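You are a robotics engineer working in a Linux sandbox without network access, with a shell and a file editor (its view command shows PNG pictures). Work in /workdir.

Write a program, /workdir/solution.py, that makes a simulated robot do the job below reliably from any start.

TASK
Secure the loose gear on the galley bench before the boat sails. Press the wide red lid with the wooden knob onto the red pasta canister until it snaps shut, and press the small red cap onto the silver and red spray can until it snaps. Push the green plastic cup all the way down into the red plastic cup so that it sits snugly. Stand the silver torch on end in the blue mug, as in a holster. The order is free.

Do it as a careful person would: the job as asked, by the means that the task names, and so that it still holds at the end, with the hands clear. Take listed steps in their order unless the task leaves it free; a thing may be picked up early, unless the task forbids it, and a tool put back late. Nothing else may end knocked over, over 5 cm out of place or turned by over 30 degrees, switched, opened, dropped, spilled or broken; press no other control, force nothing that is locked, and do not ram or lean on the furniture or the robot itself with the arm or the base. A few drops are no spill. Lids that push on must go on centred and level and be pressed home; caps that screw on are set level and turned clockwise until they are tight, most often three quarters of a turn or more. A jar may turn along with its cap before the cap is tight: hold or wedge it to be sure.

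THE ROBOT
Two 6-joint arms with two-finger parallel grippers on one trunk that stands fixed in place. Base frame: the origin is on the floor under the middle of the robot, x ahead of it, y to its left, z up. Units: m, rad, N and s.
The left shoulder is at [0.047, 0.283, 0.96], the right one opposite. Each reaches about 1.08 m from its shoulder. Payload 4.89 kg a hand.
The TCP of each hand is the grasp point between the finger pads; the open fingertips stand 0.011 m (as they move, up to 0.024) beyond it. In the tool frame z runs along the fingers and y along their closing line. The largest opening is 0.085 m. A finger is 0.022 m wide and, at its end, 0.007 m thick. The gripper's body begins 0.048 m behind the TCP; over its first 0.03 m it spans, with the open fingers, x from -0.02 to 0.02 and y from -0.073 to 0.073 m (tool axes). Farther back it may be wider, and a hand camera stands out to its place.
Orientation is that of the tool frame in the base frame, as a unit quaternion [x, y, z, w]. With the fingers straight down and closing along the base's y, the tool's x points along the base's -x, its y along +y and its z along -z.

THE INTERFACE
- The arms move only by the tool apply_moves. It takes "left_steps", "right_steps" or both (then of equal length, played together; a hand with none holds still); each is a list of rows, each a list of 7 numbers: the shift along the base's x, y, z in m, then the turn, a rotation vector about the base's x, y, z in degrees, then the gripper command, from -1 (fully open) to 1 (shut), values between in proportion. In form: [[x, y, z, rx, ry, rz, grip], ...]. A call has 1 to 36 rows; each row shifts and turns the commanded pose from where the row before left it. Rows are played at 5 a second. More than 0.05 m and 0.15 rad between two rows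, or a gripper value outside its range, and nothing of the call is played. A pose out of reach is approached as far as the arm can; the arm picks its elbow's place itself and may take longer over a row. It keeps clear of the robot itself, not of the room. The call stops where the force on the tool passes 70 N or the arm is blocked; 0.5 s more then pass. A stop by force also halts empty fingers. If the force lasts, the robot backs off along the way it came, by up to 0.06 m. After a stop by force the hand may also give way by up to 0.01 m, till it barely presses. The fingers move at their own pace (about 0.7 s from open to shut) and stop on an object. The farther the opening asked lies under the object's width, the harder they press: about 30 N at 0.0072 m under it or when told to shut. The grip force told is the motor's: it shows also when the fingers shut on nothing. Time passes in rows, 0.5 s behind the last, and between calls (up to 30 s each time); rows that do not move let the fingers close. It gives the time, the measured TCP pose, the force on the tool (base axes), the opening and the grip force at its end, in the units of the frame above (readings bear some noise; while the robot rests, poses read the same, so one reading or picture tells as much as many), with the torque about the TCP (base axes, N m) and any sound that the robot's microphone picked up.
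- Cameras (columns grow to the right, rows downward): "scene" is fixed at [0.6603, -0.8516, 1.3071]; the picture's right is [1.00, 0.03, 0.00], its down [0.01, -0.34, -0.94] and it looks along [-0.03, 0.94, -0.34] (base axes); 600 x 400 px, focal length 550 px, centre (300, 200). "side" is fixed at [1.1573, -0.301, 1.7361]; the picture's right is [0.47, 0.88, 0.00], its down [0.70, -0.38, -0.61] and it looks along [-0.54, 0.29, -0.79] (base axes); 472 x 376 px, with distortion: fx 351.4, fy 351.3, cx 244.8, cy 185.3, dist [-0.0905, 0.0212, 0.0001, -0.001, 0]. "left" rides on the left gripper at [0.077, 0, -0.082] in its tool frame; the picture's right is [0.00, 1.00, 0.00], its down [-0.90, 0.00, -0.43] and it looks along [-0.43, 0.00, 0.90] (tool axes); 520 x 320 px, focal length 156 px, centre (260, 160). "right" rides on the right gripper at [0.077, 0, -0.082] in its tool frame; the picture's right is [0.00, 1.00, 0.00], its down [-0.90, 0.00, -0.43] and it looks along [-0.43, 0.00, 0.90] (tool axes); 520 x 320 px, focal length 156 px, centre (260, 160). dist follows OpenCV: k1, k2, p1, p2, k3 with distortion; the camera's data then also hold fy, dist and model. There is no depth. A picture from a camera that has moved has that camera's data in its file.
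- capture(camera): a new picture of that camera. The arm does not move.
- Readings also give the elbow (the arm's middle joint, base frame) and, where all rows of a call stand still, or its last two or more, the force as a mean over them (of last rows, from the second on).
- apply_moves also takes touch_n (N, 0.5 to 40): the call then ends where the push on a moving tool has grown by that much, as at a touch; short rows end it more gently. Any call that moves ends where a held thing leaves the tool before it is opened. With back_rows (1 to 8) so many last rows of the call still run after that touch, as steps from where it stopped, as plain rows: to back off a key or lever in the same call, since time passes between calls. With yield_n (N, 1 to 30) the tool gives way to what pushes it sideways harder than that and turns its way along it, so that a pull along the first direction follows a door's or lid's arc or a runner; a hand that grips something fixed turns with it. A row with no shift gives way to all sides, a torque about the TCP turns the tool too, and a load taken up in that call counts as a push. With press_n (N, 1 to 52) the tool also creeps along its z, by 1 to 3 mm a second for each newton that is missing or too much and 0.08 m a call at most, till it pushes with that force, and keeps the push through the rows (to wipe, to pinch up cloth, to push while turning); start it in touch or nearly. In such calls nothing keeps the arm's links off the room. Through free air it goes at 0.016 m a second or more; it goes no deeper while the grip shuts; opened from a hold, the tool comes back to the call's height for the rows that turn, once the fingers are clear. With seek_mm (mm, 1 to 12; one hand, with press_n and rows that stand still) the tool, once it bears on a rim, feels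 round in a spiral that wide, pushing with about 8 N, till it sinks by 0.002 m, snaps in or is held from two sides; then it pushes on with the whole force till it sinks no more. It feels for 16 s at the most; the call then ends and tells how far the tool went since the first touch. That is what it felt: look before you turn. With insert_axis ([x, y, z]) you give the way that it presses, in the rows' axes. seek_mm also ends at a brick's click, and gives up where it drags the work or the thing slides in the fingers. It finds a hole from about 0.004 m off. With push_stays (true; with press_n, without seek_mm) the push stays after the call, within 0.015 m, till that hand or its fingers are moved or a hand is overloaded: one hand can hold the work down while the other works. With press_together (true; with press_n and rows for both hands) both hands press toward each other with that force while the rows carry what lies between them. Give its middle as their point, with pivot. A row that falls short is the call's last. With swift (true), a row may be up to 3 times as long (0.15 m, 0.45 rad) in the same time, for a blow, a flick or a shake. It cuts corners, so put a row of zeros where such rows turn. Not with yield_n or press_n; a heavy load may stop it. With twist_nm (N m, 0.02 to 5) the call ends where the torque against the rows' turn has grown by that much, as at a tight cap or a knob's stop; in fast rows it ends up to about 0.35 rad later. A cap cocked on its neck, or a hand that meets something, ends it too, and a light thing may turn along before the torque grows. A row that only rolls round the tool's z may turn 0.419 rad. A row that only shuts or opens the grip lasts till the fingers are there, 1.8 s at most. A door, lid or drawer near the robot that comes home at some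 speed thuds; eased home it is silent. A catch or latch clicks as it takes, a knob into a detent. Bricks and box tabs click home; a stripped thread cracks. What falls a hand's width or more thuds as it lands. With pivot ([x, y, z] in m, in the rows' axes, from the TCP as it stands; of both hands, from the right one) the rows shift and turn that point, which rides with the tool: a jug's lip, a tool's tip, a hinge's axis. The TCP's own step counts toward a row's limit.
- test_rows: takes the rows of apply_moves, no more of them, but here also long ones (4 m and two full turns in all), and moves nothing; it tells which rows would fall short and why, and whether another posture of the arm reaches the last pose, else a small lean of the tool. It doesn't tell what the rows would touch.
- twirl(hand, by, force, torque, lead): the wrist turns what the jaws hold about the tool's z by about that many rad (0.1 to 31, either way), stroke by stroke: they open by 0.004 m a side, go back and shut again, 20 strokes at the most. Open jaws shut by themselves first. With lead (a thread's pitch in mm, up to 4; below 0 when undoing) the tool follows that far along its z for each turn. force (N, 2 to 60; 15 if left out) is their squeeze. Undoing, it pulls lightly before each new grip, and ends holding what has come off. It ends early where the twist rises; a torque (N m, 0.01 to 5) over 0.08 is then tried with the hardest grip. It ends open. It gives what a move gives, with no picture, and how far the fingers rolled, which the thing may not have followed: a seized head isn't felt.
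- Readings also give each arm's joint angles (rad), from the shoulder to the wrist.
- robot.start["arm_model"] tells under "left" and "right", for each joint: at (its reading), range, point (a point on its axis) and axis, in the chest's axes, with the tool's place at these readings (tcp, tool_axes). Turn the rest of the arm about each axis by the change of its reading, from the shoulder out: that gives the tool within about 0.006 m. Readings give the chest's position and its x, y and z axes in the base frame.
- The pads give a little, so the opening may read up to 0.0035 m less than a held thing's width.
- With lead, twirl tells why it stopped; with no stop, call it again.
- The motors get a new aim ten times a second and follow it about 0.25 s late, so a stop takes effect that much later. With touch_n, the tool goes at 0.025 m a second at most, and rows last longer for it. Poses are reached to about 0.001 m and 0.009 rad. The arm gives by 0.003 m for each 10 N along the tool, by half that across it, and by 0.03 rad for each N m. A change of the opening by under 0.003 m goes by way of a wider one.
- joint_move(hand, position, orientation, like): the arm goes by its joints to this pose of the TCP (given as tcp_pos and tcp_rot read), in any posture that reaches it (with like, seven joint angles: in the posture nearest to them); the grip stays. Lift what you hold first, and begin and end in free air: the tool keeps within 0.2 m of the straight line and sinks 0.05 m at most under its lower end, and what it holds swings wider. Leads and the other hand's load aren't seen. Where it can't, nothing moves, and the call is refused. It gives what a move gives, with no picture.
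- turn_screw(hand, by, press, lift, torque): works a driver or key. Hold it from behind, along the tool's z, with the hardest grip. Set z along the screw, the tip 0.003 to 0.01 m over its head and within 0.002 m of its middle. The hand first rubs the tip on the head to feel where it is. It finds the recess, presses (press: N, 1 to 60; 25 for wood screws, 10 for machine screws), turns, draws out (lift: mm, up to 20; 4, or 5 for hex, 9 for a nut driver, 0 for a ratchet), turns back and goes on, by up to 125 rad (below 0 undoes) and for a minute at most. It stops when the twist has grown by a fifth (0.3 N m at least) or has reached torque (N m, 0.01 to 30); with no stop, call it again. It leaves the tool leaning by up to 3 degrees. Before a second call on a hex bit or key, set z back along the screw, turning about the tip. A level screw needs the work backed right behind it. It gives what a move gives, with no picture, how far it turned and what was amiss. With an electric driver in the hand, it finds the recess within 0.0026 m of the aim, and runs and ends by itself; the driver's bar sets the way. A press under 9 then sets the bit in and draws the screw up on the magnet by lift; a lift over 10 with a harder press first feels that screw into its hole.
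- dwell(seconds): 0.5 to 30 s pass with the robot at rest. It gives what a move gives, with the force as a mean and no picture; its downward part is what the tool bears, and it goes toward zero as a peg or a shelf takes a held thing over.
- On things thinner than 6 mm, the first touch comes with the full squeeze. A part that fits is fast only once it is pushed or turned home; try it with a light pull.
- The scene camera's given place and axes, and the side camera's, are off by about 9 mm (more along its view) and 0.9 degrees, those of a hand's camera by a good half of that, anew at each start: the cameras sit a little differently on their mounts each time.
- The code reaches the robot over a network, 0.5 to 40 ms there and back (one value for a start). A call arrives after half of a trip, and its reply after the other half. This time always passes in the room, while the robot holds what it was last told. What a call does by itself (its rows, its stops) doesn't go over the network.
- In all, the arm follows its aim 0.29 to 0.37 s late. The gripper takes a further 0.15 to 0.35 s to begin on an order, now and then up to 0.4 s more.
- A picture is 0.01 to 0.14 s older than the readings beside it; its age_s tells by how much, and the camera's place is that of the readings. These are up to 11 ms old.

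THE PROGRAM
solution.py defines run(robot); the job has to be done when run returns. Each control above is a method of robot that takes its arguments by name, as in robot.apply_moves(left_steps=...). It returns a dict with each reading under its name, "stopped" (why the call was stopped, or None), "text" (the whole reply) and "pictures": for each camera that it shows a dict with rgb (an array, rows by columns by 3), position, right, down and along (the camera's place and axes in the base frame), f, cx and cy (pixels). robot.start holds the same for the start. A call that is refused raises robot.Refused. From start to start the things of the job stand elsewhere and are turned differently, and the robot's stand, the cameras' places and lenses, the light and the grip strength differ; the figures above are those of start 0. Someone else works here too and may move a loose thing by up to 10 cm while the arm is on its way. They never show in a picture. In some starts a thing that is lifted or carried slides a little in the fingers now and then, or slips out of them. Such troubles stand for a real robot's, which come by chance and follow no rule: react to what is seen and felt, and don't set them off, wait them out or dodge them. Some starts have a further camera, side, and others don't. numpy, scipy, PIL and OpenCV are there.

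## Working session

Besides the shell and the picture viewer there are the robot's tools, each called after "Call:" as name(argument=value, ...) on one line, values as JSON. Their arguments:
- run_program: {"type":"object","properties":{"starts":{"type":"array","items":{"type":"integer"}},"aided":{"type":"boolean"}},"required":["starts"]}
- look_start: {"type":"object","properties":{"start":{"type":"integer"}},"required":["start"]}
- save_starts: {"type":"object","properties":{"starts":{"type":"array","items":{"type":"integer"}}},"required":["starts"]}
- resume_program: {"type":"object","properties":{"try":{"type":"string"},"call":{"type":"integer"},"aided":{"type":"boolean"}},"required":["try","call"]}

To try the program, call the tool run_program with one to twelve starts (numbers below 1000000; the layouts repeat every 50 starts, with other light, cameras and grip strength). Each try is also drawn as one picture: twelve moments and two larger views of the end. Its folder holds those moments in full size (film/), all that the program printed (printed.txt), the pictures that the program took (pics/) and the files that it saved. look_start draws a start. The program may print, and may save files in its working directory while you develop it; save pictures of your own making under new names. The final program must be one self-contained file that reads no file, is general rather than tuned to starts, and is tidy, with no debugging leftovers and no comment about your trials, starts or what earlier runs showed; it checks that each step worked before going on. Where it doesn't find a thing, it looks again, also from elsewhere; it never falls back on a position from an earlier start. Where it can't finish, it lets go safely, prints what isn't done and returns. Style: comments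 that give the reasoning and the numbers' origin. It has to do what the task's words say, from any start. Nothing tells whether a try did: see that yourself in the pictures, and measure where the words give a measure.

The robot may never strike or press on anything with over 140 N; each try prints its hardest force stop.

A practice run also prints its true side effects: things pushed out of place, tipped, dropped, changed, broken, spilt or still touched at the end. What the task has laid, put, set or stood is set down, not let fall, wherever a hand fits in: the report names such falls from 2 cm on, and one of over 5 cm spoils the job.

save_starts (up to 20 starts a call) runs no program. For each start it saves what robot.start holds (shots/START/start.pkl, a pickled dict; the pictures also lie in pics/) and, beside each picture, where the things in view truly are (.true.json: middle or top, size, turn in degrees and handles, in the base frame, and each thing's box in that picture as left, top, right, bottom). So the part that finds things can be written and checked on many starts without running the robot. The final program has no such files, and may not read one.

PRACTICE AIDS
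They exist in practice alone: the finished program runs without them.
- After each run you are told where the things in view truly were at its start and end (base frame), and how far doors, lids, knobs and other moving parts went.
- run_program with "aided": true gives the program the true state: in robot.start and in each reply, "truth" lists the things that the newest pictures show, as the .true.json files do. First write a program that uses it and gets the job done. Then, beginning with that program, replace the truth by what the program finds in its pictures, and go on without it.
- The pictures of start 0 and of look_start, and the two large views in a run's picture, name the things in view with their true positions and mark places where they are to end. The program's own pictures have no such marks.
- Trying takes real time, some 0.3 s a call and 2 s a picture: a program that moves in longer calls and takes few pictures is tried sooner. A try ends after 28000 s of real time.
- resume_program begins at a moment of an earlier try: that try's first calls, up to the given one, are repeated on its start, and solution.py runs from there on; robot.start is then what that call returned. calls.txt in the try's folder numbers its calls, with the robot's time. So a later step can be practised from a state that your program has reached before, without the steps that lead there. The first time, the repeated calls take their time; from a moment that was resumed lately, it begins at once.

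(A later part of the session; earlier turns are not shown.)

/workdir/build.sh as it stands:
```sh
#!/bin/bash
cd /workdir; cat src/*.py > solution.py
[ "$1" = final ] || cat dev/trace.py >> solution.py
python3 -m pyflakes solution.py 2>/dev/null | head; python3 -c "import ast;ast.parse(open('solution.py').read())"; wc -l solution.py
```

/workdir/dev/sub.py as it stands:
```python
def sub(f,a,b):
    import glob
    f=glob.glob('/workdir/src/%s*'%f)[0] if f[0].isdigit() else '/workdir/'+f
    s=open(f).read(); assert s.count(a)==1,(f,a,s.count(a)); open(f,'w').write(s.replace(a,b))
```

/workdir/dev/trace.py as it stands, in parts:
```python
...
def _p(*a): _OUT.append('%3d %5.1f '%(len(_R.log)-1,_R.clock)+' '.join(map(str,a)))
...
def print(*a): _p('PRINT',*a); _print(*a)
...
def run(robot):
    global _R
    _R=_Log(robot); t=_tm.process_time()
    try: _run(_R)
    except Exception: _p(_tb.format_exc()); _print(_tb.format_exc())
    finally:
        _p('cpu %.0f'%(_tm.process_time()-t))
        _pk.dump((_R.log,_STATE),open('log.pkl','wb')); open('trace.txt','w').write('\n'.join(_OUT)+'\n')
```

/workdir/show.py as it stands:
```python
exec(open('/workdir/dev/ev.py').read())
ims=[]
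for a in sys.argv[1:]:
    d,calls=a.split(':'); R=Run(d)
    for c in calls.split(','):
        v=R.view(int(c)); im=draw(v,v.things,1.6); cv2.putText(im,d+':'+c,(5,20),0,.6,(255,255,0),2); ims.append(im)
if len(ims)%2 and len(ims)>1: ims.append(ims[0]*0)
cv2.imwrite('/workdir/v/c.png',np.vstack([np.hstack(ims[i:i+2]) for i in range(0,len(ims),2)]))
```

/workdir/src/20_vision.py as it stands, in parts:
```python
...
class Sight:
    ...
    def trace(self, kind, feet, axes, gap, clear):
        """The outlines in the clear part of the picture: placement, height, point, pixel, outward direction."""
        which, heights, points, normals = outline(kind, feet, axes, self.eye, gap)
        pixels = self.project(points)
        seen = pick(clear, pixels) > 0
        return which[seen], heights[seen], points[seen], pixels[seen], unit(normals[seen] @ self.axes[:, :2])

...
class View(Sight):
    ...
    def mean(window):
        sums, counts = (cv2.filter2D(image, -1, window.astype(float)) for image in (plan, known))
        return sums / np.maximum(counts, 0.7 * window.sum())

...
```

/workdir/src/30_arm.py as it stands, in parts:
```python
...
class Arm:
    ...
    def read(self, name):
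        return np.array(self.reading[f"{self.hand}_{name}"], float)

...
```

```bash
cd /workdir && ls runs/013_start102/pics | tail -4; cat > /tmp/v2.py <<'E'
import cv2,glob,numpy as np
ims=[]
for d in sorted(glob.glob('runs/013_*')):
    fs=sorted(glob.glob(d+'/pics/*.png')); sel=[]
    for f in fs[12:]:
        im=cv2.imread(f)
        if im.shape[:2]!=(320,520): continue
        p=im[150:230,230:290].astype(int); g=((p[...,1]-np.maximum(p[...,0],p[...,2]))>10).mean()
        if g>.7: sel.append((f,im))
    print(d,len(fs),[s[0][-14:-4] for s in sel])
    for f,im in sel[2:4]:
        im=im[:260,90:430].copy(); cv2.putText(im,d[-3:]+f[-14:-9],(3,15),0,.5,(0,0,255),2); ims.append(cv2.resize(im,None,fx=.75,fy=.75,interpolation=cv2.INTER_AREA))
while len(ims)%6: ims.append(ims[0]*0)
cv2.imwrite('v/c.png',np.vstack([np.hstack(ims[i:i+6]) for i in range(0,len(ims),6)]))
E
python3 /tmp/v2.py
```

```text
145_left.json
145_left.png
147_left.json
147_left.png
runs/013_start102 46 ['s/098_left', 's/100_left', 's/104_left', 's/106_left']
runs/013_start107 34 ['s/102_left', 's/105_left']
runs/013_start108 34 ['s/110_left']
runs/013_start112 47 []
runs/013_start114 33 ['s/100_left']
runs/013_start120 45 ['/103_right', '/106_right', '/110_right', '/112_right']
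runs/013_start121 43 ['s/097_left', 's/099_left', 's/102_left', 's/105_left']
runs/013_start124 36 []
runs/013_start132 36 ['s/101_left', 's/104_left', 's/107_left', 's/109_left']
runs/013_start135 34 []
runs/013_start139 38 []
runs/013_start144 34 ['s/098_left', 's/101_left']
```

View /workdir/v/c.png

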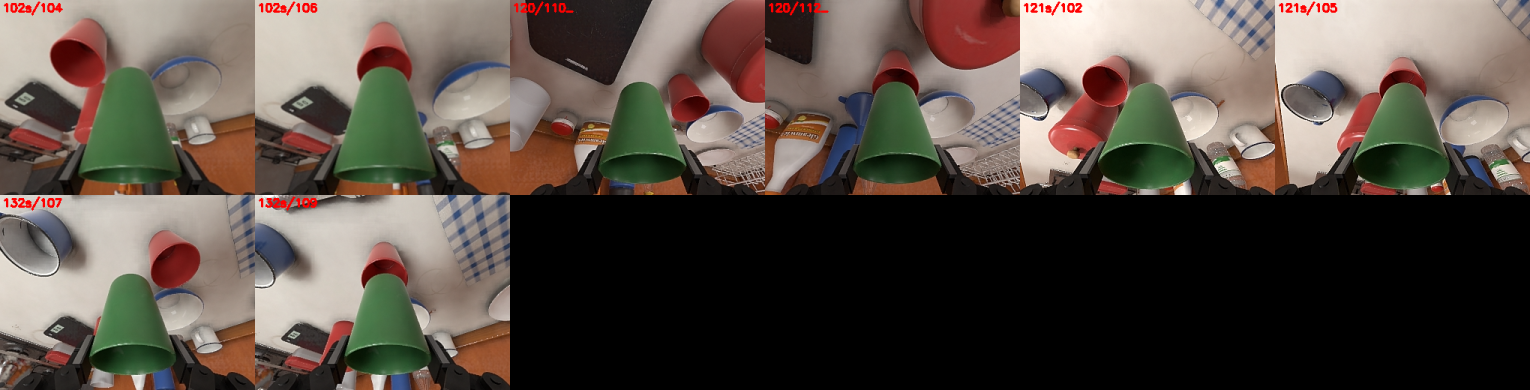

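```bash
cd /workdir && for d in runs/013*; do stat -c '%y' $(ls -t $d/pics/*.png | head -1) | cut -c12-19; done | xargs; cat > solution.py <<'E'
import numpy as np, cv2
def run(robot):
    ims=[]
    def shot(tag):
        r=robot.capture(camera='left'); im=r['pictures']['left']['rgb'][:220,110:410,::-1].copy()
        cv2.putText(im,tag,(3,15),0,.5,(0,0,255),2); ims.append(im)
    def mv(d,n,rot=(0,0,0),g=1,**k):
        r=robot.apply_moves(left_steps=[[*(np.array(d)/n),*(np.array(rot)/n),g]]*n+[[0,0,0,0,0,0,g]]*5,**k)
        print('mv',d,rot,r['left_tcp_pos'],r['left_wrist_force'],r['stopped'],r.get('heard')); return r
    shot('0')
    mv((0,0,.01),5); shot('10')
    mv((0,0,.015),5); shot('25')
    mv((0,0,.015),5); shot('40')
    mv((0,0,0),8,(0,0,40)); shot('twist 40')
    mv((0,0,0),8,(0,0,-40)); shot('back')
    mv((0,0,-.04),10); shot('down')
    mv((0,0,.04),1); shot('quick')
    mv((0,0,-.04),10); mv((0,0,-0.004),4); shot('pressed')
    mv((0,0,0),8,(0,0,25)); shot('ground twist')
    mv((0,0,0),8,(0,0,-25)); mv((0,0,.044),10); shot('40')
    mv((0,0,-.04),10); shot('down')
    cv2.imwrite('m.png',np.vstack([np.hstack(ims[i:i+4]) for i in range(0,12,4)]))
E
```

```text
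00:00:00 00:00:00 00:00:00 00:00:00 00:00:00 00:00:00 00:00:00 00:00:00 00:00:00 00:00:00 00:00:00 00:00:00
```

Call:
resume_program(try="014_start107", call=82, aided=true)

```text
start 107: the program ran to its end; ended at 234 s after 25 calls; force stops 0; side effects: beaker is still touched; picture: runs/015_start107/film.png
truly, at the start (base frame, m): canister middle [0.812, -0.264, 0.927], turned 96.0 degrees; penetrating oil can middle [0.552, 0.179, 0.941], turned -129.0 degrees; plastic cup middle [0.907, 0.169, 0.911], turned -100.0 degrees; spare beaker top [0.701, -0.112, 0.864], turned 137.0 degrees; torch middle [0.496, 0.014, 0.882], turned -104.0 degrees; mug blue top [0.526, -0.232, 0.864], turned 176.0 degrees; lid middle [0.61, 0.33, 0.883], turned -90.0 degrees; enamel mug middle [0.511, -0.231, 0.9], turned 176.0 degrees; plastic cup middle [0.701, -0.112, 0.91], turned 137.0 degrees; dish brush middle [0.735, 0.47, 0.88], turned -88.0 degrees
truly, at the end (base frame, m): canister middle [0.812, -0.264, 0.927], turned 96.0 degrees; penetrating oil can middle [0.552, 0.179, 0.941], turned -129.0 degrees; plastic cup middle [0.907, 0.17, 0.911], turned -100.0 degrees; spare beaker top [0.701, -0.112, 0.864], turned 137.0 degrees; torch middle [0.496, 0.014, 0.882], turned -104.0 degrees; mug blue top [0.526, -0.232, 0.864], turned 176.0 degrees; dish cloth middle [0.849, 0.182, 0.862]; side plate middle [1.087, 0.19, 0.87], turned -90.0 degrees; cereal bowl middle [0.9, -0.11, 0.894], turned -90.0 degrees; dish rack middle [0.985, 0.465, 0.923], turned 0.0 degrees; teaspoon middle [0.995, -0.1, 0.867], turned -85.0 degrees; dish brush middle [0.735, 0.47, 0.88], turned -88.0 degrees; plastic cup middle [0.701, -0.112, 0.91],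 turned 137.0 degrees; enamel mug middle [1.14, -0.085, 0.9], turned -170.0 degrees; lid middle [0.552, 0.179, 1.013], turned -110.0 degrees; top drawer unit drawer middle [0.689, 0.405, 0.743], slid to 0.0 (shut 0.0, open 0.475)
truly, parts that move: top drawer unit drawer slides from 0 (shut) to 475 (open) mm: 0 at the start, 0 to 0 on the way, 0 at the end; spray bottle trigger turns from 0 (shut) to 20 (open) degrees: -0 at the start, -0 to -0 on the way, -0 at the end; kitchen scale tare button slides from 0 (shut) to 2 (open) mm: -0 at the start, -0 to -0 on the way, -0 at the end; second drawer unit drawer slides from 0 (shut) to 475 (open) mm: 0 at the start, 0 to 0 on the way, 0 at the end; third drawer unit drawer slides from 0 (shut) to 475 (open) mm: 0 at the start, 0 to 0 on the way, 0 at the end
mv (0, 0, 0.01) (0, 0, 0) [0.9064, 0.1709, 0.9614] [-0.2, 0.1, -0.8] None None
mv (0, 0, 0.015) (0, 0, 0) [0.9075, 0.1701, 0.9761] [-0.8, 0.6, -1.1] None None
mv (0, 0, 0.015) (0, 0, 0) [0.9067, 0.1699, 0.9908] [0.6, 0.9, -0.5] None None
mv (0, 0, 0) (0, 0, 40) [0.9069, 0.1705, 0.9914] [-1.0, -0.2, -0.7] None None
mv (0, 0, 0) (0, 0, -40) [0.9068, 0.1697, 0.9914] [-0.7, -0.2, 0.0] None None
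mv (0, 0, -0.04) (0, 0, 0) [0.9058, 0.1708, 0.9525] [0.1, 0.3, 0.4] None None
mv (0, 0, 0.04) (0, 0, 0) [0.9063, 0.171, 0.992] [-0.5, -0.8, -0.9] None None
mv (0, 0, -0.04) (0, 0, 0) [0.9074, 0.1697, 0.9522] [-0.1, -0.3, 1.0] None None
mv (0, 0, -0.004) (0, 0, 0) [0.9069, 0.1695, 0.952] [0.2, 0.3, 6.4] None None
mv (0, 0, 0) (0, 0, 25) [0.9063, 0.1705, 0.9517] [0.1, 0.5, 5.3] None None
mv (0, 0, 0) (0, 0, -25) [0.9071, 0.1711, 0.9507] [-1.1, 0.3, 4.4] None None
mv (0, 0, 0.044) (0, 0, 0) [0.9071, 0.1705, 0.9914] [-0.1, -0.6, -0.5] None None
mv (0, 0, -0.04) (0, 0, 0) [0.9068, 0.1706, 0.952] [-0.7, 0.1, -1.4] None None
```

View /workdir/runs/015_start107/m.png

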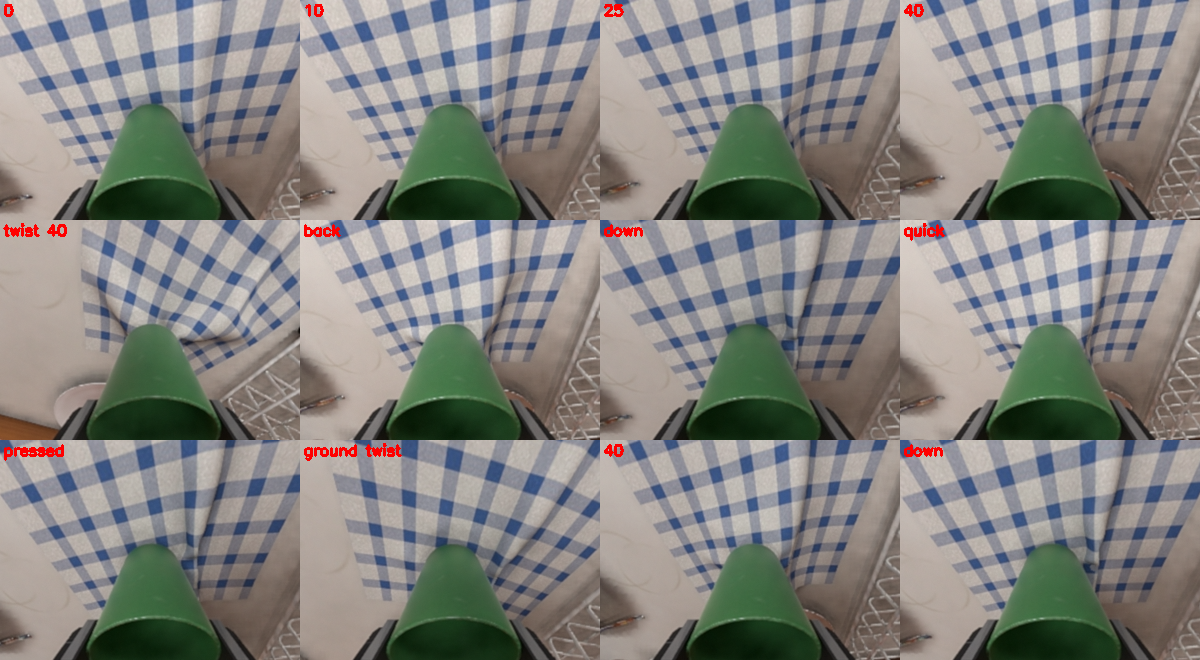

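```bash
cd /workdir && rm -rf runs/013_* && python3 - <<'E'
exec(open('/workdir/dev/sub.py').read())
sub('dev/trace.py',"_p('cpu %.0f'%(_tm.process_time()-t))","import resource; _p('cpu %.0f rss %d'%(_tm.process_time()-t,resource.getrusage(resource.RUSAGE_SELF).ru_maxrss/1000))")
E
./build.sh
```

```text
1379 solution.py
```

Call:
run_program(starts=[112,120,121,124,135,144], aided=true)

```text
start 112: the program ran to its end; ended at 407 s after 201 calls; force stops 0; side effects: none; picture: runs/016_start112/film.png
truly, at the start (base frame, m): canister middle [0.953, -0.273, 0.927], turned -114.0 degrees; penetrating oil can middle [0.763, 0.211, 0.941], turned -7.0 degrees; plastic cup middle [0.904, 0.285, 0.911], turned 71.0 degrees; spare beaker top [0.803, -0.181, 0.864], turned -177.0 degrees; torch middle [0.63, 0.166, 0.882], turned 103.0 degrees; mug blue top [0.657, -0.112, 0.864], turned 16.0 degrees; lid middle [0.71, 0.38, 0.883], turned -90.0 degrees; enamel mug middle [0.671, -0.108, 0.9], turned 16.0 degrees
truly, at the end (base frame, m): canister middle [0.953, -0.273, 0.927], turned -114.0 degrees; penetrating oil can middle [0.763, 0.211, 0.941], turned -7.0 degrees; plastic cup middle [0.904, 0.285, 0.911], turned 71.0 degrees; spare beaker top [0.803, -0.181, 0.864], turned -177.0 degrees; torch middle [0.653, -0.107, 0.946], turned -61.0 degrees; mug blue top [0.657, -0.112, 0.864], turned 16.0 degrees
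truly, parts that move: top drawer unit drawer slides from 0 (shut) to 475 (open) mm: 0 at the start, 0 to 0 on the way, 0 at the end; spray bottle trigger turns from 0 (shut) to 20 (open) degrees: -0 at the start, -0 to -0 on the way, -0 at the end; kitchen scale tare button slides from 0 (shut) to 2 (open) mm: -0 at the start, -0 to -0 on the way, -0 at the end; water pump switch turns from 0 (shut) to 40 (open) degrees: 40 at the start, 40 to 40 on the way, 40 at the end; dial turns from 0 (shut) to 355 (open) degrees: 0 at the start, 0 to 0 on the way, 0 at the end; pan locker door turns from 0 (shut) to 108 (open) degrees: 0 at the start, 0 to 0 on the way, 0 at the end
Beginning again: the left arm was stopped: stopped in row 14 (left hand): the held thing left the tool; the commanded pose is now the measured one.
Beginning again: the left arm was stopped: stopped in row 8 (left hand): the held thing left the tool; the commanded pose is now the measured one.
Beginning again: the left arm was stopped: stopped in row 5 (left hand): the force on the tool changed by as much as was asked; the commanded pose now lies on the row's line, as far along as the tool got.
Beginning again: the left arm was stopped: stopped in row 5 (left hand): the force on the tool changed by as much as was asked; the commanded pose now lies on the row's line, as far along as the tool got.
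Beginning again: the left arm was stopped: stopped in row 5 (left hand): the force on the tool changed by as much as was asked; the commanded pose now lies on the row's line, as far along as the tool got.
Beginning again: the left arm was stopped: stopped in row 5 (left hand): the force on the tool changed by as much as was asked; the commanded pose now lies on the row's line, as far along as the tool got.
Beginning again: the left arm was stopped: stopped in row 5 (left hand): the force on the tool changed by as much as was asked; the commanded pose now lies on the row's line, as far along as the tool got.
Beginning again: the left arm was stopped: stopped in row 4 (left hand): the force on the tool changed by as much as was asked; the commanded pose now lies on the row's line, as far along as the tool got.
Not done: push the green cup into the red cup.

start 120: the program ran to its end; ended at 432 s after 199 calls; force stops 0; side effects: mug blue tipped; mug blue was pushed out of place; picture: runs/016_start120/film.png
truly, at the start (base frame, m): canister middle [0.786, -0.149, 0.927], turned -96.0 degrees; penetrating oil can middle [0.567, 0.484, 0.941], turned 82.0 degrees; plastic cup middle [0.773, 0.029, 0.91], turned 8.0 degrees; spare beaker top [0.913, -0.16, 0.864], turned 55.0 degrees; torch middle [0.638, 0.214, 0.882], turned 148.0 degrees; mug blue top [0.593, -0.151, 0.864], turned -136.0 degrees; lid middle [0.66, 0.43, 0.883], turned -90.0 degrees; enamel mug middle [0.582, -0.161, 0.9], turned -136.0 degrees; dish brush middle [0.785, 0.57, 0.88], turned -88.0 degrees
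truly, at the end (base frame, m): canister middle [0.786, -0.15, 0.927], turned -95.0 degrees; penetrating oil can middle [0.568, 0.484, 0.941], turned 82.0 degrees; plastic cup middle [0.915, -0.162, 0.955], turned 18.0 degrees; spare beaker top [0.915, -0.162, 0.864], turned 54.0 degrees; torch middle [0.727, 0.469, 0.882], turned -101.0 degrees; mug blue top [0.45, -0.017, 0.041], turned 148.0 degrees; lid middle [0.568, 0.484, 1.013], turned -80.0 degrees
truly, parts that move: top drawer unit drawer slides from 0 (shut) to 475 (open) mm: 0 at the start, 0 to 0 on the way, 0 at the end; kitchen scale tare button slides from 0 (shut) to 2 (open) mm: -0 at the start, -0 to -0 on the way, -0 at the end; spray bottle trigger turns from 0 (shut) to 20 (open) degrees: -0 at the start, -0 to -0 on the way, -0 at the end
Beginning again: the blue mug is not where it was.
Beginning again: the blue mug is not to be seen.
Beginning again: the blue mug is not to be seen.
Beginning again: the left arm was stopped: stopped in row 9 (left hand): the held thing left the tool; the commanded pose is now the measured one.
Not done: stand the torch in the mug.

start 121: the program ran to its end; ended at 406 s after 174 calls; force stops 0; side effects: none; picture: runs/016_start121/film.png
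truly, at the start (base frame, m): canister middle [0.701, -0.178, 0.927], turned 85.0 degrees; penetrating oil can middle [0.522, 0.31, 0.941], turned 0.0 degrees; plastic cup middle [0.863, 0.104, 0.911], turned 58.0 degrees; spare beaker top [0.706, -0.054, 0.864], turned 79.0 degrees; torch middle [0.494, 0.156, 0.882], turned -108.0 degrees; mug blue top [0.57, -0.179, 0.864], turned -78.0 degrees; enamel mug middle [0.573, -0.194, 0.9], turned -78.0 degrees; lid middle [0.61, 0.38, 0.883], turned -90.0 degrees; plastic cup middle [0.706, -0.054, 0.91], turned 79.0 degrees; lid middle [0.59, -0.36, 0.882], turned -90.0 degrees
truly, at the end (base frame, m): canister middle [0.701, -0.178, 0.927], turned 85.0 degrees; penetrating oil can middle [0.522, 0.309, 0.941], turned 0.0 degrees; plastic cup middle [0.706, -0.053, 0.954], turned 8.0 degrees; spare beaker top [0.706, -0.053, 0.864], turned 81.0 degrees; torch middle [0.569, -0.183, 0.946], turned 71.0 degrees; mug blue top [0.57, -0.179, 0.864], turned -78.0 degrees; lid middle [0.522, 0.309, 1.013], turned -99.0 degrees
truly, parts that move: top drawer unit drawer slides from 0 (shut) to 475 (open) mm: 0 at the start, 0 to 0 on the way, 0 at the end; spray bottle trigger turns from 0 (shut) to 20 (open) degrees: -0 at the start, -0 to -0 on the way, -0 at the end; kitchen scale tare button slides from 0 (shut) to 2 (open) mm: -0 at the start, -0 to -0 on the way, -0 at the end
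Beginning again: the torch is not where it was.
Beginning again: the left arm was stopped: stopped in row 13 (left hand): the held thing left the tool; the commanded pose is now the measured one.

start 124: the program ran to its end; ended at 933 s after 379 calls; force stops 0; side effects: none; picture: runs/016_start124/film.png
truly, at the start (base frame, m): canister middle [0.733, -0.22, 0.927], turned -108.0 degrees; penetrating oil can middle [0.541, 0.155, 0.941], turned -93.0 degrees; plastic cup middle [0.865, 0.201, 0.911], turned -39.0 degrees; spare beaker top [0.719, -0.046, 0.864], turned 158.0 degrees; torch middle [0.53, 0.007, 0.882], turned -89.0 degrees; mug blue top [0.551, -0.207, 0.864], turned -95.0 degrees; enamel mug middle [0.55, -0.222, 0.9], turned -95.0 degrees; lid middle [0.61, 0.33, 0.883], turned -90.0 degrees; lid middle [0.59, -0.41, 0.882], turned -90.0 degrees; plastic cup middle [0.719, -0.046, 0.91], turned 158.0 degrees
truly, at the end (base frame, m): canister middle [0.733, -0.22, 0.927], turned -108.0 degrees; penetrating oil can middle [0.541, 0.155, 0.941], turned -93.0 degrees; plastic cup middle [0.723, -0.055, 0.969], turned -57.0 degrees; spare beaker top [0.724, -0.054, 0.864], turned 151.0 degrees; torch middle [0.666, 0.011, 0.881], turned -89.0 degrees; mug blue top [0.551, -0.207, 0.864], turned -95.0 degrees
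truly, parts that move: top drawer unit drawer slides from 0 (shut) to 475 (open) mm: 0 at the start, 0 to 0 on the way, 0 at the end; spray bottle trigger turns from 0 (shut) to 20 (open) degrees: -0 at the start, -0 to -0 on the way, -0 at the end; kitchen scale tare button slides from 0 (shut) to 2 (open) mm: -0 at the start, -0 to -0 on the way, -0 at the end; pan locker door turns from 0 (shut) to 108 (open) degrees: 0 at the start, 0 to 0 on the way, 0 at the end
solution.py:1337: RuntimeWarning: invalid value encountered in arccos
  return '%s at %s'%(th.kind.name,(th.middle*1000).round())+(' err %s tilt %.1f/%s'%((th.middle-t[0])*1000,np.degrees(np.arccos(min(th.axis[2],1))),t[1]) if t else '')
Beginning again: the red cup is not to be seen.
Beginning again: the red cup is not to be seen.
Beginning again: the red cup is not to be seen.
Beginning again: the red cup is not to be seen.
Beginning again: the red cup is not to be seen.
Not done: push the green cup into the red cup.
Beginning again: the right arm was stopped: stopped in row 8 (right hand): the held thing left the tool; the commanded pose is now the measured one.
Beginning again: the left arm was stopped: stopped in row 4 (left hand): the force on the tool changed by as much as was asked; the commanded pose now lies on the row's line, as far along as the tool got.
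Beginning again: the left arm was stopped: stopped in row 4 (left hand): the force on the tool changed by as much as was asked; the commanded pose now lies on the row's line, as far along as the tool got.
Beginning again: the left arm was stopped: stopped in row 5 (left hand): the force on the tool changed by as much as was asked; the commanded pose now lies on the row's line, as far along as the tool got.
Beginning again: the left arm was stopped: stopped in row 5 (left hand): the force on the tool changed by as much as was asked; the commanded pose now lies on the row's line, as far along as the tool got.
Beginning again: the left arm was stopped: stopped in row 4 (left hand): the force on the tool changed by as much as was asked; the commanded pose now lies on the row's line, as far along as the tool got.
Not done: stand the torch in the mug.

start 135: the program ran to its end; ended at 409 s after 187 calls; force stops 0; side effects: none; picture: runs/016_start135/film.png
truly, at the start (base frame, m): canister middle [0.853, -0.159, 0.927], turned 82.0 degrees; penetrating oil can middle [0.595, 0.203, 0.941], turned -39.0 degrees; plastic cup middle [1.002, 0.187, 0.911], turned -118.0 degrees; spare beaker top [0.837, 0.007, 0.864], turned 166.0 degrees; torch middle [0.711, 0.136, 0.882], turned -88.0 degrees; mug blue top [0.679, -0.151, 0.864], turned 119.0 degrees; enamel mug middle [0.672, -0.138, 0.9], turned 119.0 degrees; lid middle [0.69, -0.36, 0.882], turned -90.0 degrees; plastic cup middle [0.837, 0.007, 0.91], turned 166.0 degrees
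truly, at the end (base frame, m): canister middle [0.853, -0.159, 0.927], turned 82.0 degrees; penetrating oil can middle [0.595, 0.204, 0.941], turned -39.0 degrees; plastic cup middle [0.837, 0.008, 0.954], turned -124.0 degrees; spare beaker top [0.837, 0.008, 0.864], turned 166.0 degrees; torch middle [0.673, -0.15, 0.946], turned 4.0 degrees; mug blue top [0.679, -0.151, 0.864], turned 119.0 degrees
truly, parts that move: top drawer unit drawer slides from 0 (shut) to 475 (open) mm: 0 at the start, 0 to 0 on the way, 0 at the end; spray bottle trigger turns from 0 (shut) to 20 (open) degrees: -0 at the start, -0 to -0 on the way, -0 at the end; kitchen scale tare button slides from 0 (shut) to 2 (open) mm: -0 at the start, -0 to -0 on the way, -0 at the end
Beginning again: the right arm was stopped: stopped in row 1 (right hand): the held thing left the tool; the commanded pose is now the measured one.
Beginning again: the right arm was stopped: stopped in row 1 (right hand): the held thing left the tool; the commanded pose is now the measured one.

start 144: the program ran to its end; ended at 521 s after 223 calls; force stops 0; side effects: spare beaker was pushed out of place; picture: runs/016_start144/film.png
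truly, at the start (base frame, m): canister middle [0.789, -0.22, 0.927], turned 144.0 degrees; penetrating oil can middle [0.563, 0.201, 0.941], turned 150.0 degrees; plastic cup middle [0.916, 0.229, 0.911], turned -151.0 degrees; spare beaker top [0.761, -0.053, 0.864], turned -178.0 degrees; torch middle [0.653, 0.003, 0.882], turned 92.0 degrees; mug blue top [0.563, -0.186, 0.864], turned 93.0 degrees; enamel mug middle [0.562, -0.171, 0.9], turned 93.0 degrees; lid middle [0.66, 0.38, 0.883], turned -90.0 degrees; plastic cup middle [0.761, -0.053, 0.91], turned -178.0 degrees; lid middle [0.64, -0.36, 0.882], turned -90.0 degrees; dish cloth middle [0.89, 0.231, 0.862]
truly, at the end (base frame, m): canister middle [0.788, -0.22, 0.927], turned 144.0 degrees; penetrating oil can middle [0.563, 0.201, 0.941], turned 150.0 degrees; plastic cup middle [0.664, -0.289, 0.954], turned 117.0 degrees; spare beaker top [0.671, -0.289, 0.864], turned 119.0 degrees; torch middle [0.561, -0.184, 0.946], turned -41.0 degrees; mug blue top [0.563, -0.186, 0.864], turned 93.0 degrees
truly, parts that move: top drawer unit drawer slides from 0 (shut) to 475 (open) mm: 0 at the start, 0 to 0 on the way, 0 at the end; spray bottle trigger turns from 0 (shut) to 20 (open) degrees: -0 at the start, -0 to -0 on the way, -0 at the end; kitchen scale tare button slides from 0 (shut) to 2 (open) mm: -0 at the start, -0 to -0 on the way, -0 at the end; pan locker door turns from 0 (shut) to 108 (open) degrees: 0 at the start, 0 to 0 on the way, 0 at the end
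Beginning again: the red cup is not where it was.
Beginning again: the red cup is not to be seen.
Beginning again: the red cup is out of this grasp's reach.
Beginning again: the green cup is not where it was.
Not done: push the green cup into the red cup.
```

```bash
cd /workdir && cat > tr.sh <<'E'
#!/bin/bash
# tr.sh START from to
f=$(ls -d /workdir/runs/*_start$1 | tail -1)/trace.txt; [ -n "$4" ] && f=/workdir/runs/$4_start$1/trace.txt
awk -v a=${2:-0} -v b=${3:-9999} '$1+0>=a && $1+0<=b' $f | sed -E 's/stopped in row ([0-9]+) \((left|right) hand\): the /r\1 /; s/force on the tool ch.*/touch/; s/Beginning again: //; s/; the commanded.*//; s/ +/ /g; s/\[ /[/g; s/\. / /g; s/\.\]/]/g; s/canister lid/lid/; s/spray can cap/cap/; s/pasta //' | cut -c1-170
E
chmod +x tr.sh; tail -qn1 runs/016*/trace.txt; ./tr.sh 112 | grep -nE "TAKE|PRINT|move|letgo|inspect" | cut -d: -f2- | head -48
```

```text
201 406.7 cpu 48 rss 347
199 431.7 cpu 54 rss 346
174 405.8 cpu 54 rss 312
379 933.0 cpu 118 rss 412
187 409.2 cpu 62 rss 287
223 521.2 cpu 72 rss 394
 22 56.2 TAKE lid right [683.8 -358.7 912.5] [350 22.5]
 40 110.8 move right 15 z 1.0339 F [-2.3, -1.3, 12.3] w 0.0208 None snap
 40 110.8 letgo [947.4 -272.8 1033.9] [-0.1 23.3] foot-goal [0.5 -0.5 -0.5] f 23.4
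 46 119.0 inspect True [-0.8 0.5 1.8]
 46 119.0 TAKE cap left [710.5 379.4 886 ] [10 0]
 59 147.5 move left None z 1.0883 F [-1.1, 0.8, -0.2] w 0.0002 r14 held thing left the tool; thud
 59 147.5 PRINT the left arm was stopped: r14 held thing left the tool
 69 171.9 TAKE cap left [688.9 344.7 886 ] [10 0]
 81 191.4 move left None z 1.0724 F [-0.3, 0.2, -0.2] w 0.0001 r8 held thing left the tool; 
 81 191.4 PRINT the left arm was stopped: r8 held thing left the tool
 91 213.9 TAKE cap left [674 338.7 886 ] [0 0]
111 250.4 move left 22 z 1.0166 F [-2.0, 2.0, 11.8] w 0.0661 None snap
111 250.4 letgo [762.9 210.7 1016.6] [-10 -0.2] foot-goal [-0.2 -0.1 -0.2] f 24.2
117 259.7 inspect True [-0.5 -0.6 0.6]
117 259.7 TAKE green cup left [905.3 284.7 952 ] [350 30]
123 270.5 move left 4 z 0.9601 F [-0.2, -0.7, 0.2] w 0.0849 r5 touch
123 270.5 PRINT the left arm was stopped: r5 touch
126 274.8 TAKE green cup left [904.6 284.6 952 ] [350 30]
132 284.6 move left 4 z 0.9608 F [0.0, -0.2, 0.1] w 0.0849 r5 touch
132 284.6 PRINT the left arm was stopped: r5 touch
135 288.9 TAKE green cup left [904.6 284.6 952 ] [350 30]
141 298.6 move left 4 z 0.9612 F [0.2, 0.4, 0.2] w 0.0855 r5 touch
141 298.6 PRINT the left arm was stopped: r5 touch
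144 302.9 TAKE green cup left [904.5 284.6 952 ] [350 30]
150 312.8 move left 4 z 0.9594 F [-0.9, -0.3, -0.5] w 0.0847 r5 touch
150 312.8 PRINT the left arm was stopped: r5 touch
153 317.3 TAKE green cup left [904.5 284.6 952 ] [350 30]
159 327.3 move left 4 z 0.9601 F [-1.8, -1.8, 1.3] w 0.0853 r5 touch
159 327.3 PRINT the left arm was stopped: r5 touch
162 331.7 TAKE green cup left [904.6 284.5 952 ] [350 30]
168 341.6 move left 4 z 0.9603 F [0.3, -0.5, 1.1] w 0.0852 r4 touch
168 341.6 PRINT the left arm was stopped: r4 touch
174 349.8 PRINT Not done: push the green cup into the red cup.
174 349.8 TAKE torch left [640.9 132.6 887.2] [-75.7 -45 ]
194 388.5 move left 2.5 z 0.9861 F [-0.2, 0.2, -1.3] w 0.0301 r4 touch
194 388.5 letgo [656.8 -112.9 986.1] [-70.4 41.5] foot-goal [-0.5 -0.5 3.2] f 23.3
200 399.7 inspect True [-3.7 -0.6 -2.4]
```

```bash
cd /workdir && ./tr.sh 120 100 | grep -vE "load|confirm" | head -50; python3 show.py 016_start112:120,122
```

```text
102 232.3 best_of green cup at [914 -163 956] err [-1.4 -0.9 1.2] tilt 1.1/0 [0 0 1] 0.63
102 232.3 covering 0.80
102 232.3 inspect True [0 -2.5 1.7]
102 232.3 TAKE torch left [667.9 197.6 887.2] [-31.4 -45 ]
121 273.3 move left 4 z 0.9846 F [0.4, -0.6, 0.6] w 0.0294 r20 touch
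122 274.5 move left 2.5 z 0.9847 F [0.1, -0.4, 0.6] w 0.0294 r4 touch
122 274.5 letgo [591.7 -149.5 984.7] [-49.9 42.7] foot-goal [-0.6 0.6 5.2] f 43.7
128 285.3 best_of torch at [589 -139 945] err [1.6 5.5 -0.6] tilt 5.3/93 [0 -0.1 1 ] 0.51
128 285.3 covering 1.00
128 285.3 inspect False [-4 17.7 -1.3]
135 298.2 best_of torch at [589 -140 945] err [1.8 5.2 -0.9] tilt 5.1/93 [0 -0.1 1 ] 0.49
135 298.2 covering 1.00
135 298.2 inspect False [-3.8 17 -1.5]
138 302.6 TAKE torch left [588.3 -139.6 971.1] [-75.7 37.5]
151 326.3 PRINT the blue mug is not where it was.
153 329.9 move left None z 1.1875 F [-0.1, 0.0, -1.2] w 0.0288 None thud
158 336.4 best_of blue mug at [433 -274 899] [0 0 1] 0.18
158 336.4 best_of blue mug at [479 -244 901] [0.6 -0.8 0 ] 0.09
158 336.4 best_of blue mug at [508 -246 899] [0 0 -1] 0.12
168 360.5 best_of blue mug at [947 -33 899] [0 0 1] 0.23
168 360.5 best_of blue mug at [784 506 901] [0.6 0.8 0 ] 0.20
168 360.5 best_of blue mug at [436 123 899] [0 0 -1] 0.34
168 360.5 PRINT the blue mug is not to be seen.
181 393.9 best_of blue mug at [1102 486 899] [0 0 1] 0.27
181 393.9 best_of blue mug at [939 11 901] [-0.2 -1 0 ] 0.19
181 393.9 best_of blue mug at [491 221 899] [0 0 -1] 0.32
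181 393.9 PRINT the blue mug is not to be seen.
191 419.2 move left None z 1.1876 F [1.0, 0.4, -0.8] w 0.0 r9 held thing left the tool; thud
191 419.2 PRINT the left arm was stopped: r9 held thing left the tool
198 427.3 PRINT Not done: stand the torch in the mug.
199 431.7 cpu 54 rss 346
```

View /workdir/runs/016_start120/film.png

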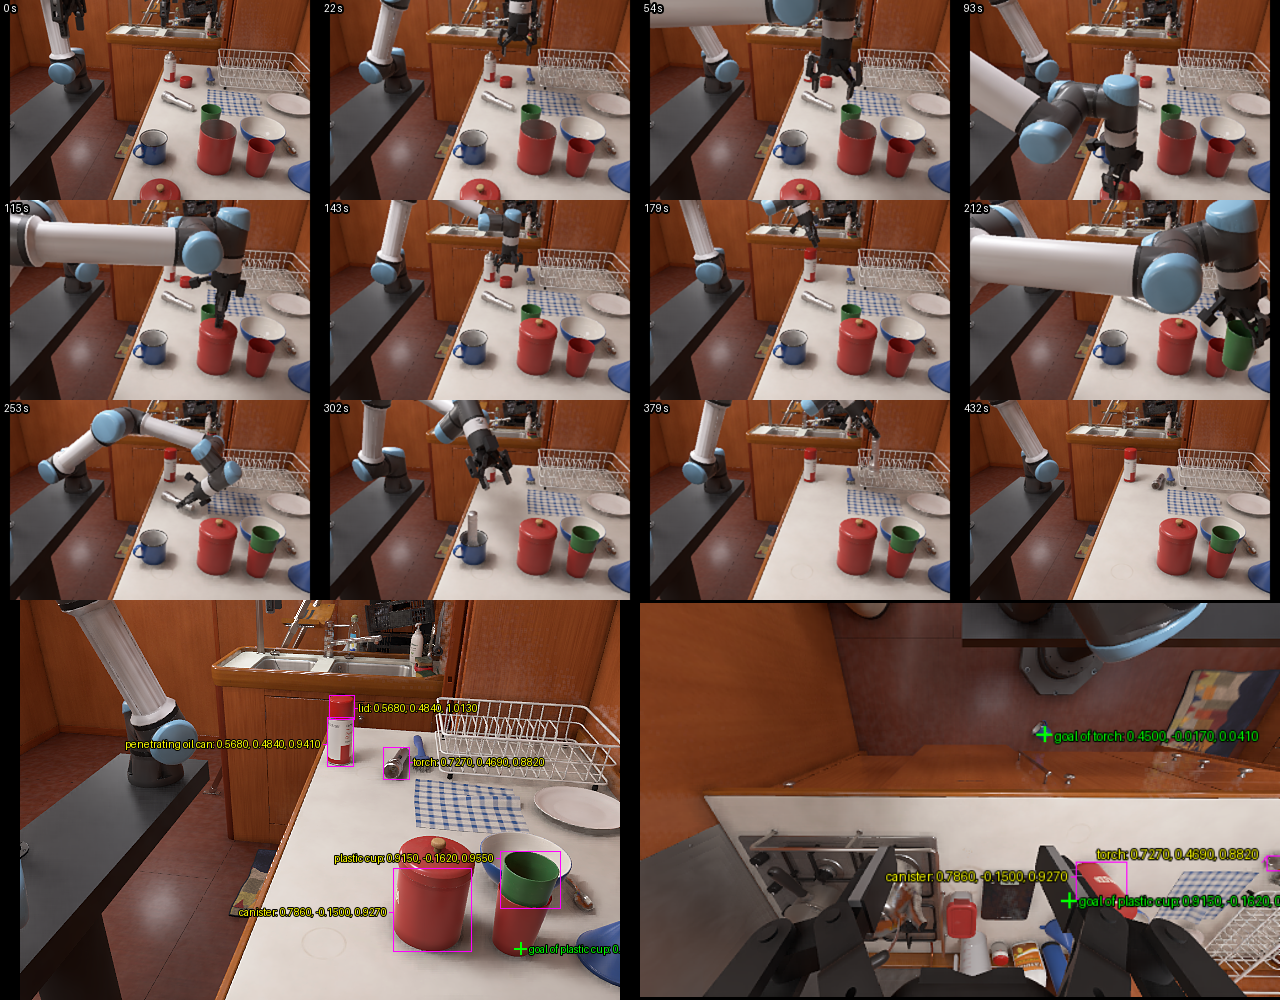

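```bash
cd /workdir && ./tr.sh 120 138 152; sed -i 's/im=draw(v,v.things,1.6)/im=draw(v,v.things,1.2)/; s/if len(ims)%2 and len(ims)>1: ims.append(ims\[0\]\*0)/N=3 if len(ims)>4 else 2\nwhile len(ims)%N and len(ims)>1: ims.append(ims[0]*0)/; s/ims\[i:i+2\]) for i in range(0,len(ims),2)/ims[i:i+N]) for i in range(0,len(ims),N)/' show.py; python3 show.py 016_start112:120,122 016_start120:143,145,148,151
```

```text
138 302.6 TAKE torch left [588.3 -139.6 971.1] [-75.7 37.5]
141 309.9 confirm torch at [589 -140 945] err [1.7 5.3 -0.9] tilt 5.1/93 n 77 sup 0.82
143 313.3 confirm torch at [588 -140 945] err [1.2 5.1 -0.9] tilt 5.1/93 n 77 sup 0.88
145 318.2 confirm torch at [588 -140 945] err [0.6 5 -0.9] tilt 5.1/93 n 46 sup 0.92
148 321.6 load torch at [588 -140 945] err [0.9 5.1 -0.9] tilt 5.1/93 held [71.4 -0 83.8] seen [3.1 -0.5 -2.3] -0.0 sup 0.46 w 0.0294
151 326.3 load torch at [486 -92 1054] err [-0.1 9 58.6] tilt 1.9/98 held [73.3 -0.2 89.7] seen [0 0 -0] -0.0 sup 0.52 w 0.0288
151 326.3 PRINT the blue mug is not where it was.
```

View /workdir/v/c.png

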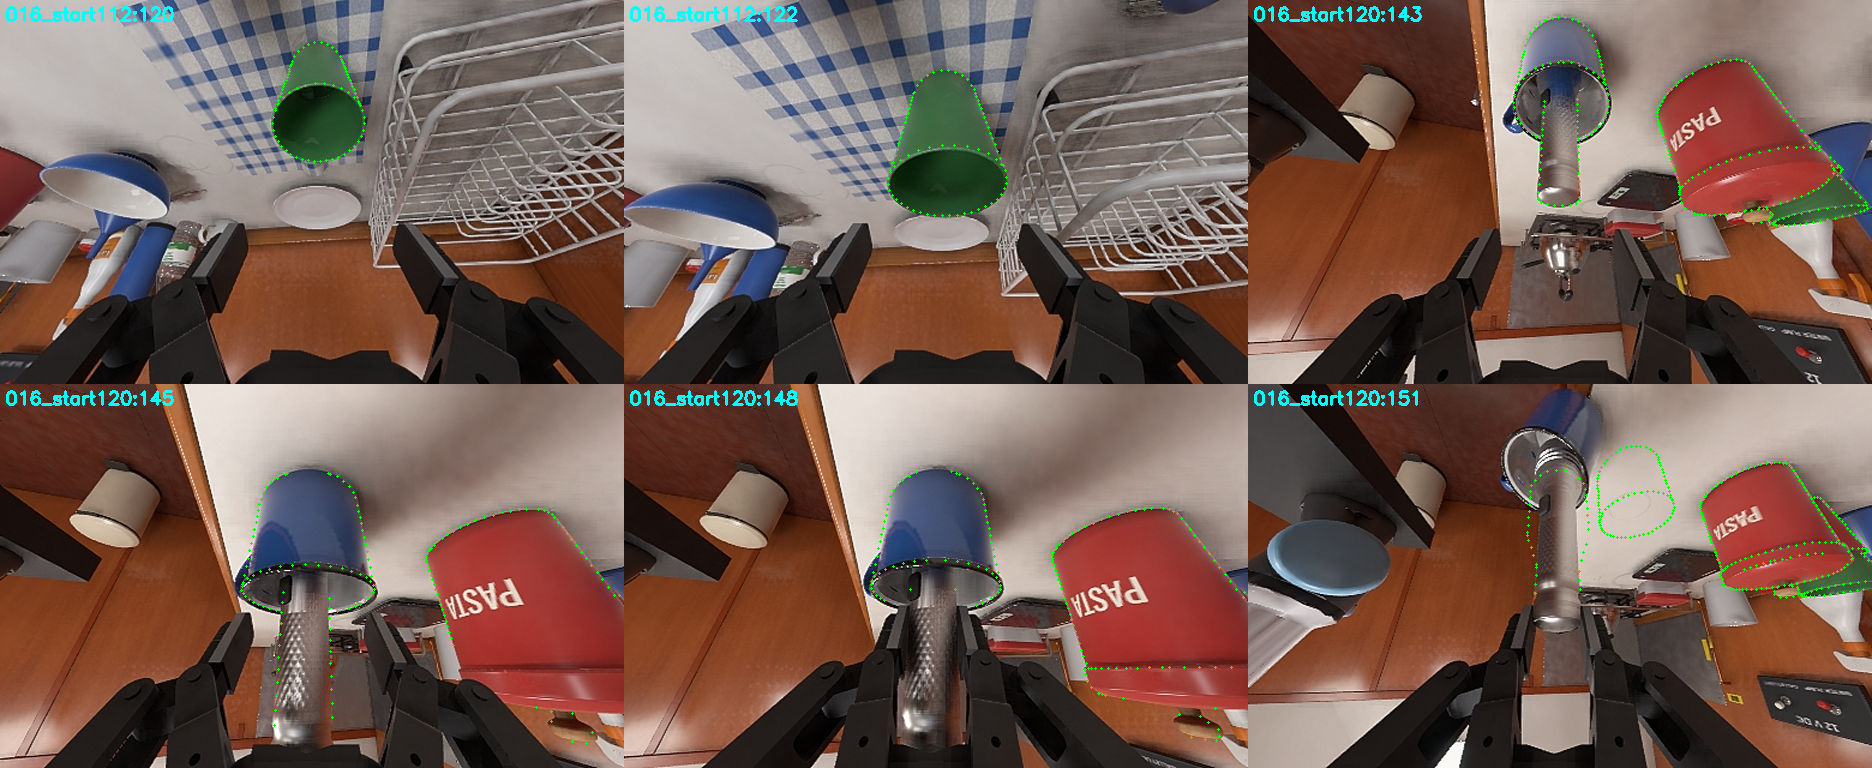

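```bash
cd /workdir && echo 121; ./tr.sh 121 100 | grep -E "TAKE|PRINT|move|letgo|inspect|SETD|best_of|load" | cut -c1-150| head -32; echo 135; ./tr.sh 135 23 100 | grep -E "TAKE|PRINT|move|letgo|inspect|SETD|best_of" | head -22
```

```text
121
105 247.2 load torch at [493 155 881] err [-1.9 -1 -0.9] tilt 93.2/0 held [108.9 -0.3 0.6] seen [0 -0 -0] -0.0 sup 0.92 w 0.0298
106 248.8 SETDOWN [660 150 879] [0 1 -0.1]
108 251.6 load torch at [660 150 939] err [-0.9 -1.1 -0.6] tilt 93.7/1 held [108.9 -0.3 0.6] seen [-0.6 -0.1 1.4] 1.0 sup 0.89 w 0.0298
110 253.9 load torch at [660 150 904] err [-0.5 -0.8 -0.9] tilt 93.4/0 held [108.9 -0.3 0.6] seen [-0.4 0 1.7] 1.0 sup 0.88 w 0.0298
111 258.2 move right 2.5 z 0.8873 F [-0.2, 0.5, -0.7] w 0.0298 r18 touch
111 258.2 letgo [659.7 176.6 887.3] [-270 0.1] foot-goal [-0 0.6 2.6] f 24.5
113 262.1 TAKE torch left [660 177.5 888.6] [90 -22.5]
119 280.3 PRINT the torch is not where it was.
128 303.2 best_of torch at [667 249 879] err [10.3 2.2 -3 ] tilt 93.4/0 [0 1 -0.1] 0.51
128 303.2 best_of torch at [708 226 943] err [51.3 -21 61 ] tilt 0.0/0 [0 0 1] 0.26
128 303.2 best_of torch at [548 -162 935] err [-109.4 -408.7 53.3] tilt 13.1/0 [-0.1 0.2 1 ] 0.29
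128 303.2 TAKE torch left [667.8 280.2 888.1] [89.1 -37.5]
137 321.4 load torch at [668 248 883] err [-0 3.3 1.4] tilt 89.5/0 held [88.1 -0.3 74.6] seen [-0 -0 -0] -0.0 sup 0.97 w 0.0301
139 326.3 move left None z 1.0911 F [1.1, 0.0, -1.4] w 0.0001 r13 held thing left the tool; thud
139 326.3 PRINT the left arm was stopped: r13 held thing left the tool
149 349.5 best_of torch at [695 255 879] err [-0.2 4.2 -0 ] tilt 93.4/72 [0.2 1 -0.1] 0.54
149 349.5 best_of torch at [491 78 943] err [-203.6 -173.3 64 ] tilt 0.0/72 [0 0 1] 0.18
149 349.5 best_of torch at [550 -152 951] err [-145.4 -403.4 72 ] tilt 6.9/72 [-0.1 -0 1 ] 0.26
149 349.5 TAKE torch left [700.4 282.2 888.6] [78.2 -22.5]
159 368.4 load torch at [693 255 879] err [-2.9 4.4 -0 ] tilt 93.4/72 held [100.1 -0 46.5] seen [-0.2 -0.5 -1.5] -0.7 sup 0.96 w 0.0295
162 378.1 load torch at [520 -77 1060] err [0 4.4 3.2] tilt 3.3/94 held [98.4 0.6 52.4] seen [0 0 -0] -0.0 sup 1.00 w 0.0295
164 381.0 load torch at [571 -180 1046] err [0.8 3.4 2.9] tilt 0.3/93 held [98.4 0.6 52.4] seen [0.7 0.2 -1.5] -1.5 sup 0.98 w 0.0295
167 388.9 move left 2.5 z 0.9775 F [0.5, 0.5, -0.4] w 0.0295 r5 touch
167 388.9 letgo [559.9 -178.5 977.5] [-10 67.7] foot-goal [0.4 -0.1 2.6] f 24.8
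173 399.0 best_of torch at [570 -179 946] err [0.6 3.6 0.1] tilt 0.5/93 [0 0 1] 0.56
173 399.0 inspect True [-1.8 0.1 -0.9]
135
 34 109.6 move right None z 0.9353 F [0.1, -0.6, -0.2] w 0.0003 r1 held thing left the tool; 
 34 109.6 PRINT the right arm was stopped: r1 held thing left the tool
 44 135.1 best_of lid at [691 -360 882] err [-1.1 -0.7 -0.5] tilt 0.0/0 [0 0 1] 0.87
 44 135.1 TAKE lid right [689.2 -359.4 911.3] [350 7.5]
 56 151.7 move right None z 0.9345 F [-0.3, -0.6, 0.2] w 0.0 r1 held thing left the tool; 
 56 151.7 PRINT the right arm was stopped: r1 held thing left the tool
 66 177.3 best_of lid at [692 -358 882] err [-0.3 -0.5 -0.5] tilt 0.0/0 [0 0 1] 0.86
 66 177.3 TAKE lid right [690 -358.2 911.3] [350 7.5]
 85 207.8 move right 15 z 1.0378 F [0.4, 0.6, 1.9] w 0.0208 r12 touch
 85 207.8 letgo [851.9 -159.8 1037.8] [9.8 7.7] foot-goal [-0.4 -0.1 4.6] f 22.8
 91 215.9 best_of lid at [852 -159 1005] err [-1.1 -0.3 2.5] tilt 0.3/0 [0 0 1] 0.77
 91 215.9 inspect True [-0.9 0.2 2.5]
 91 215.9 TAKE cap left [709.3 380.4 886 ] [10 0]
```

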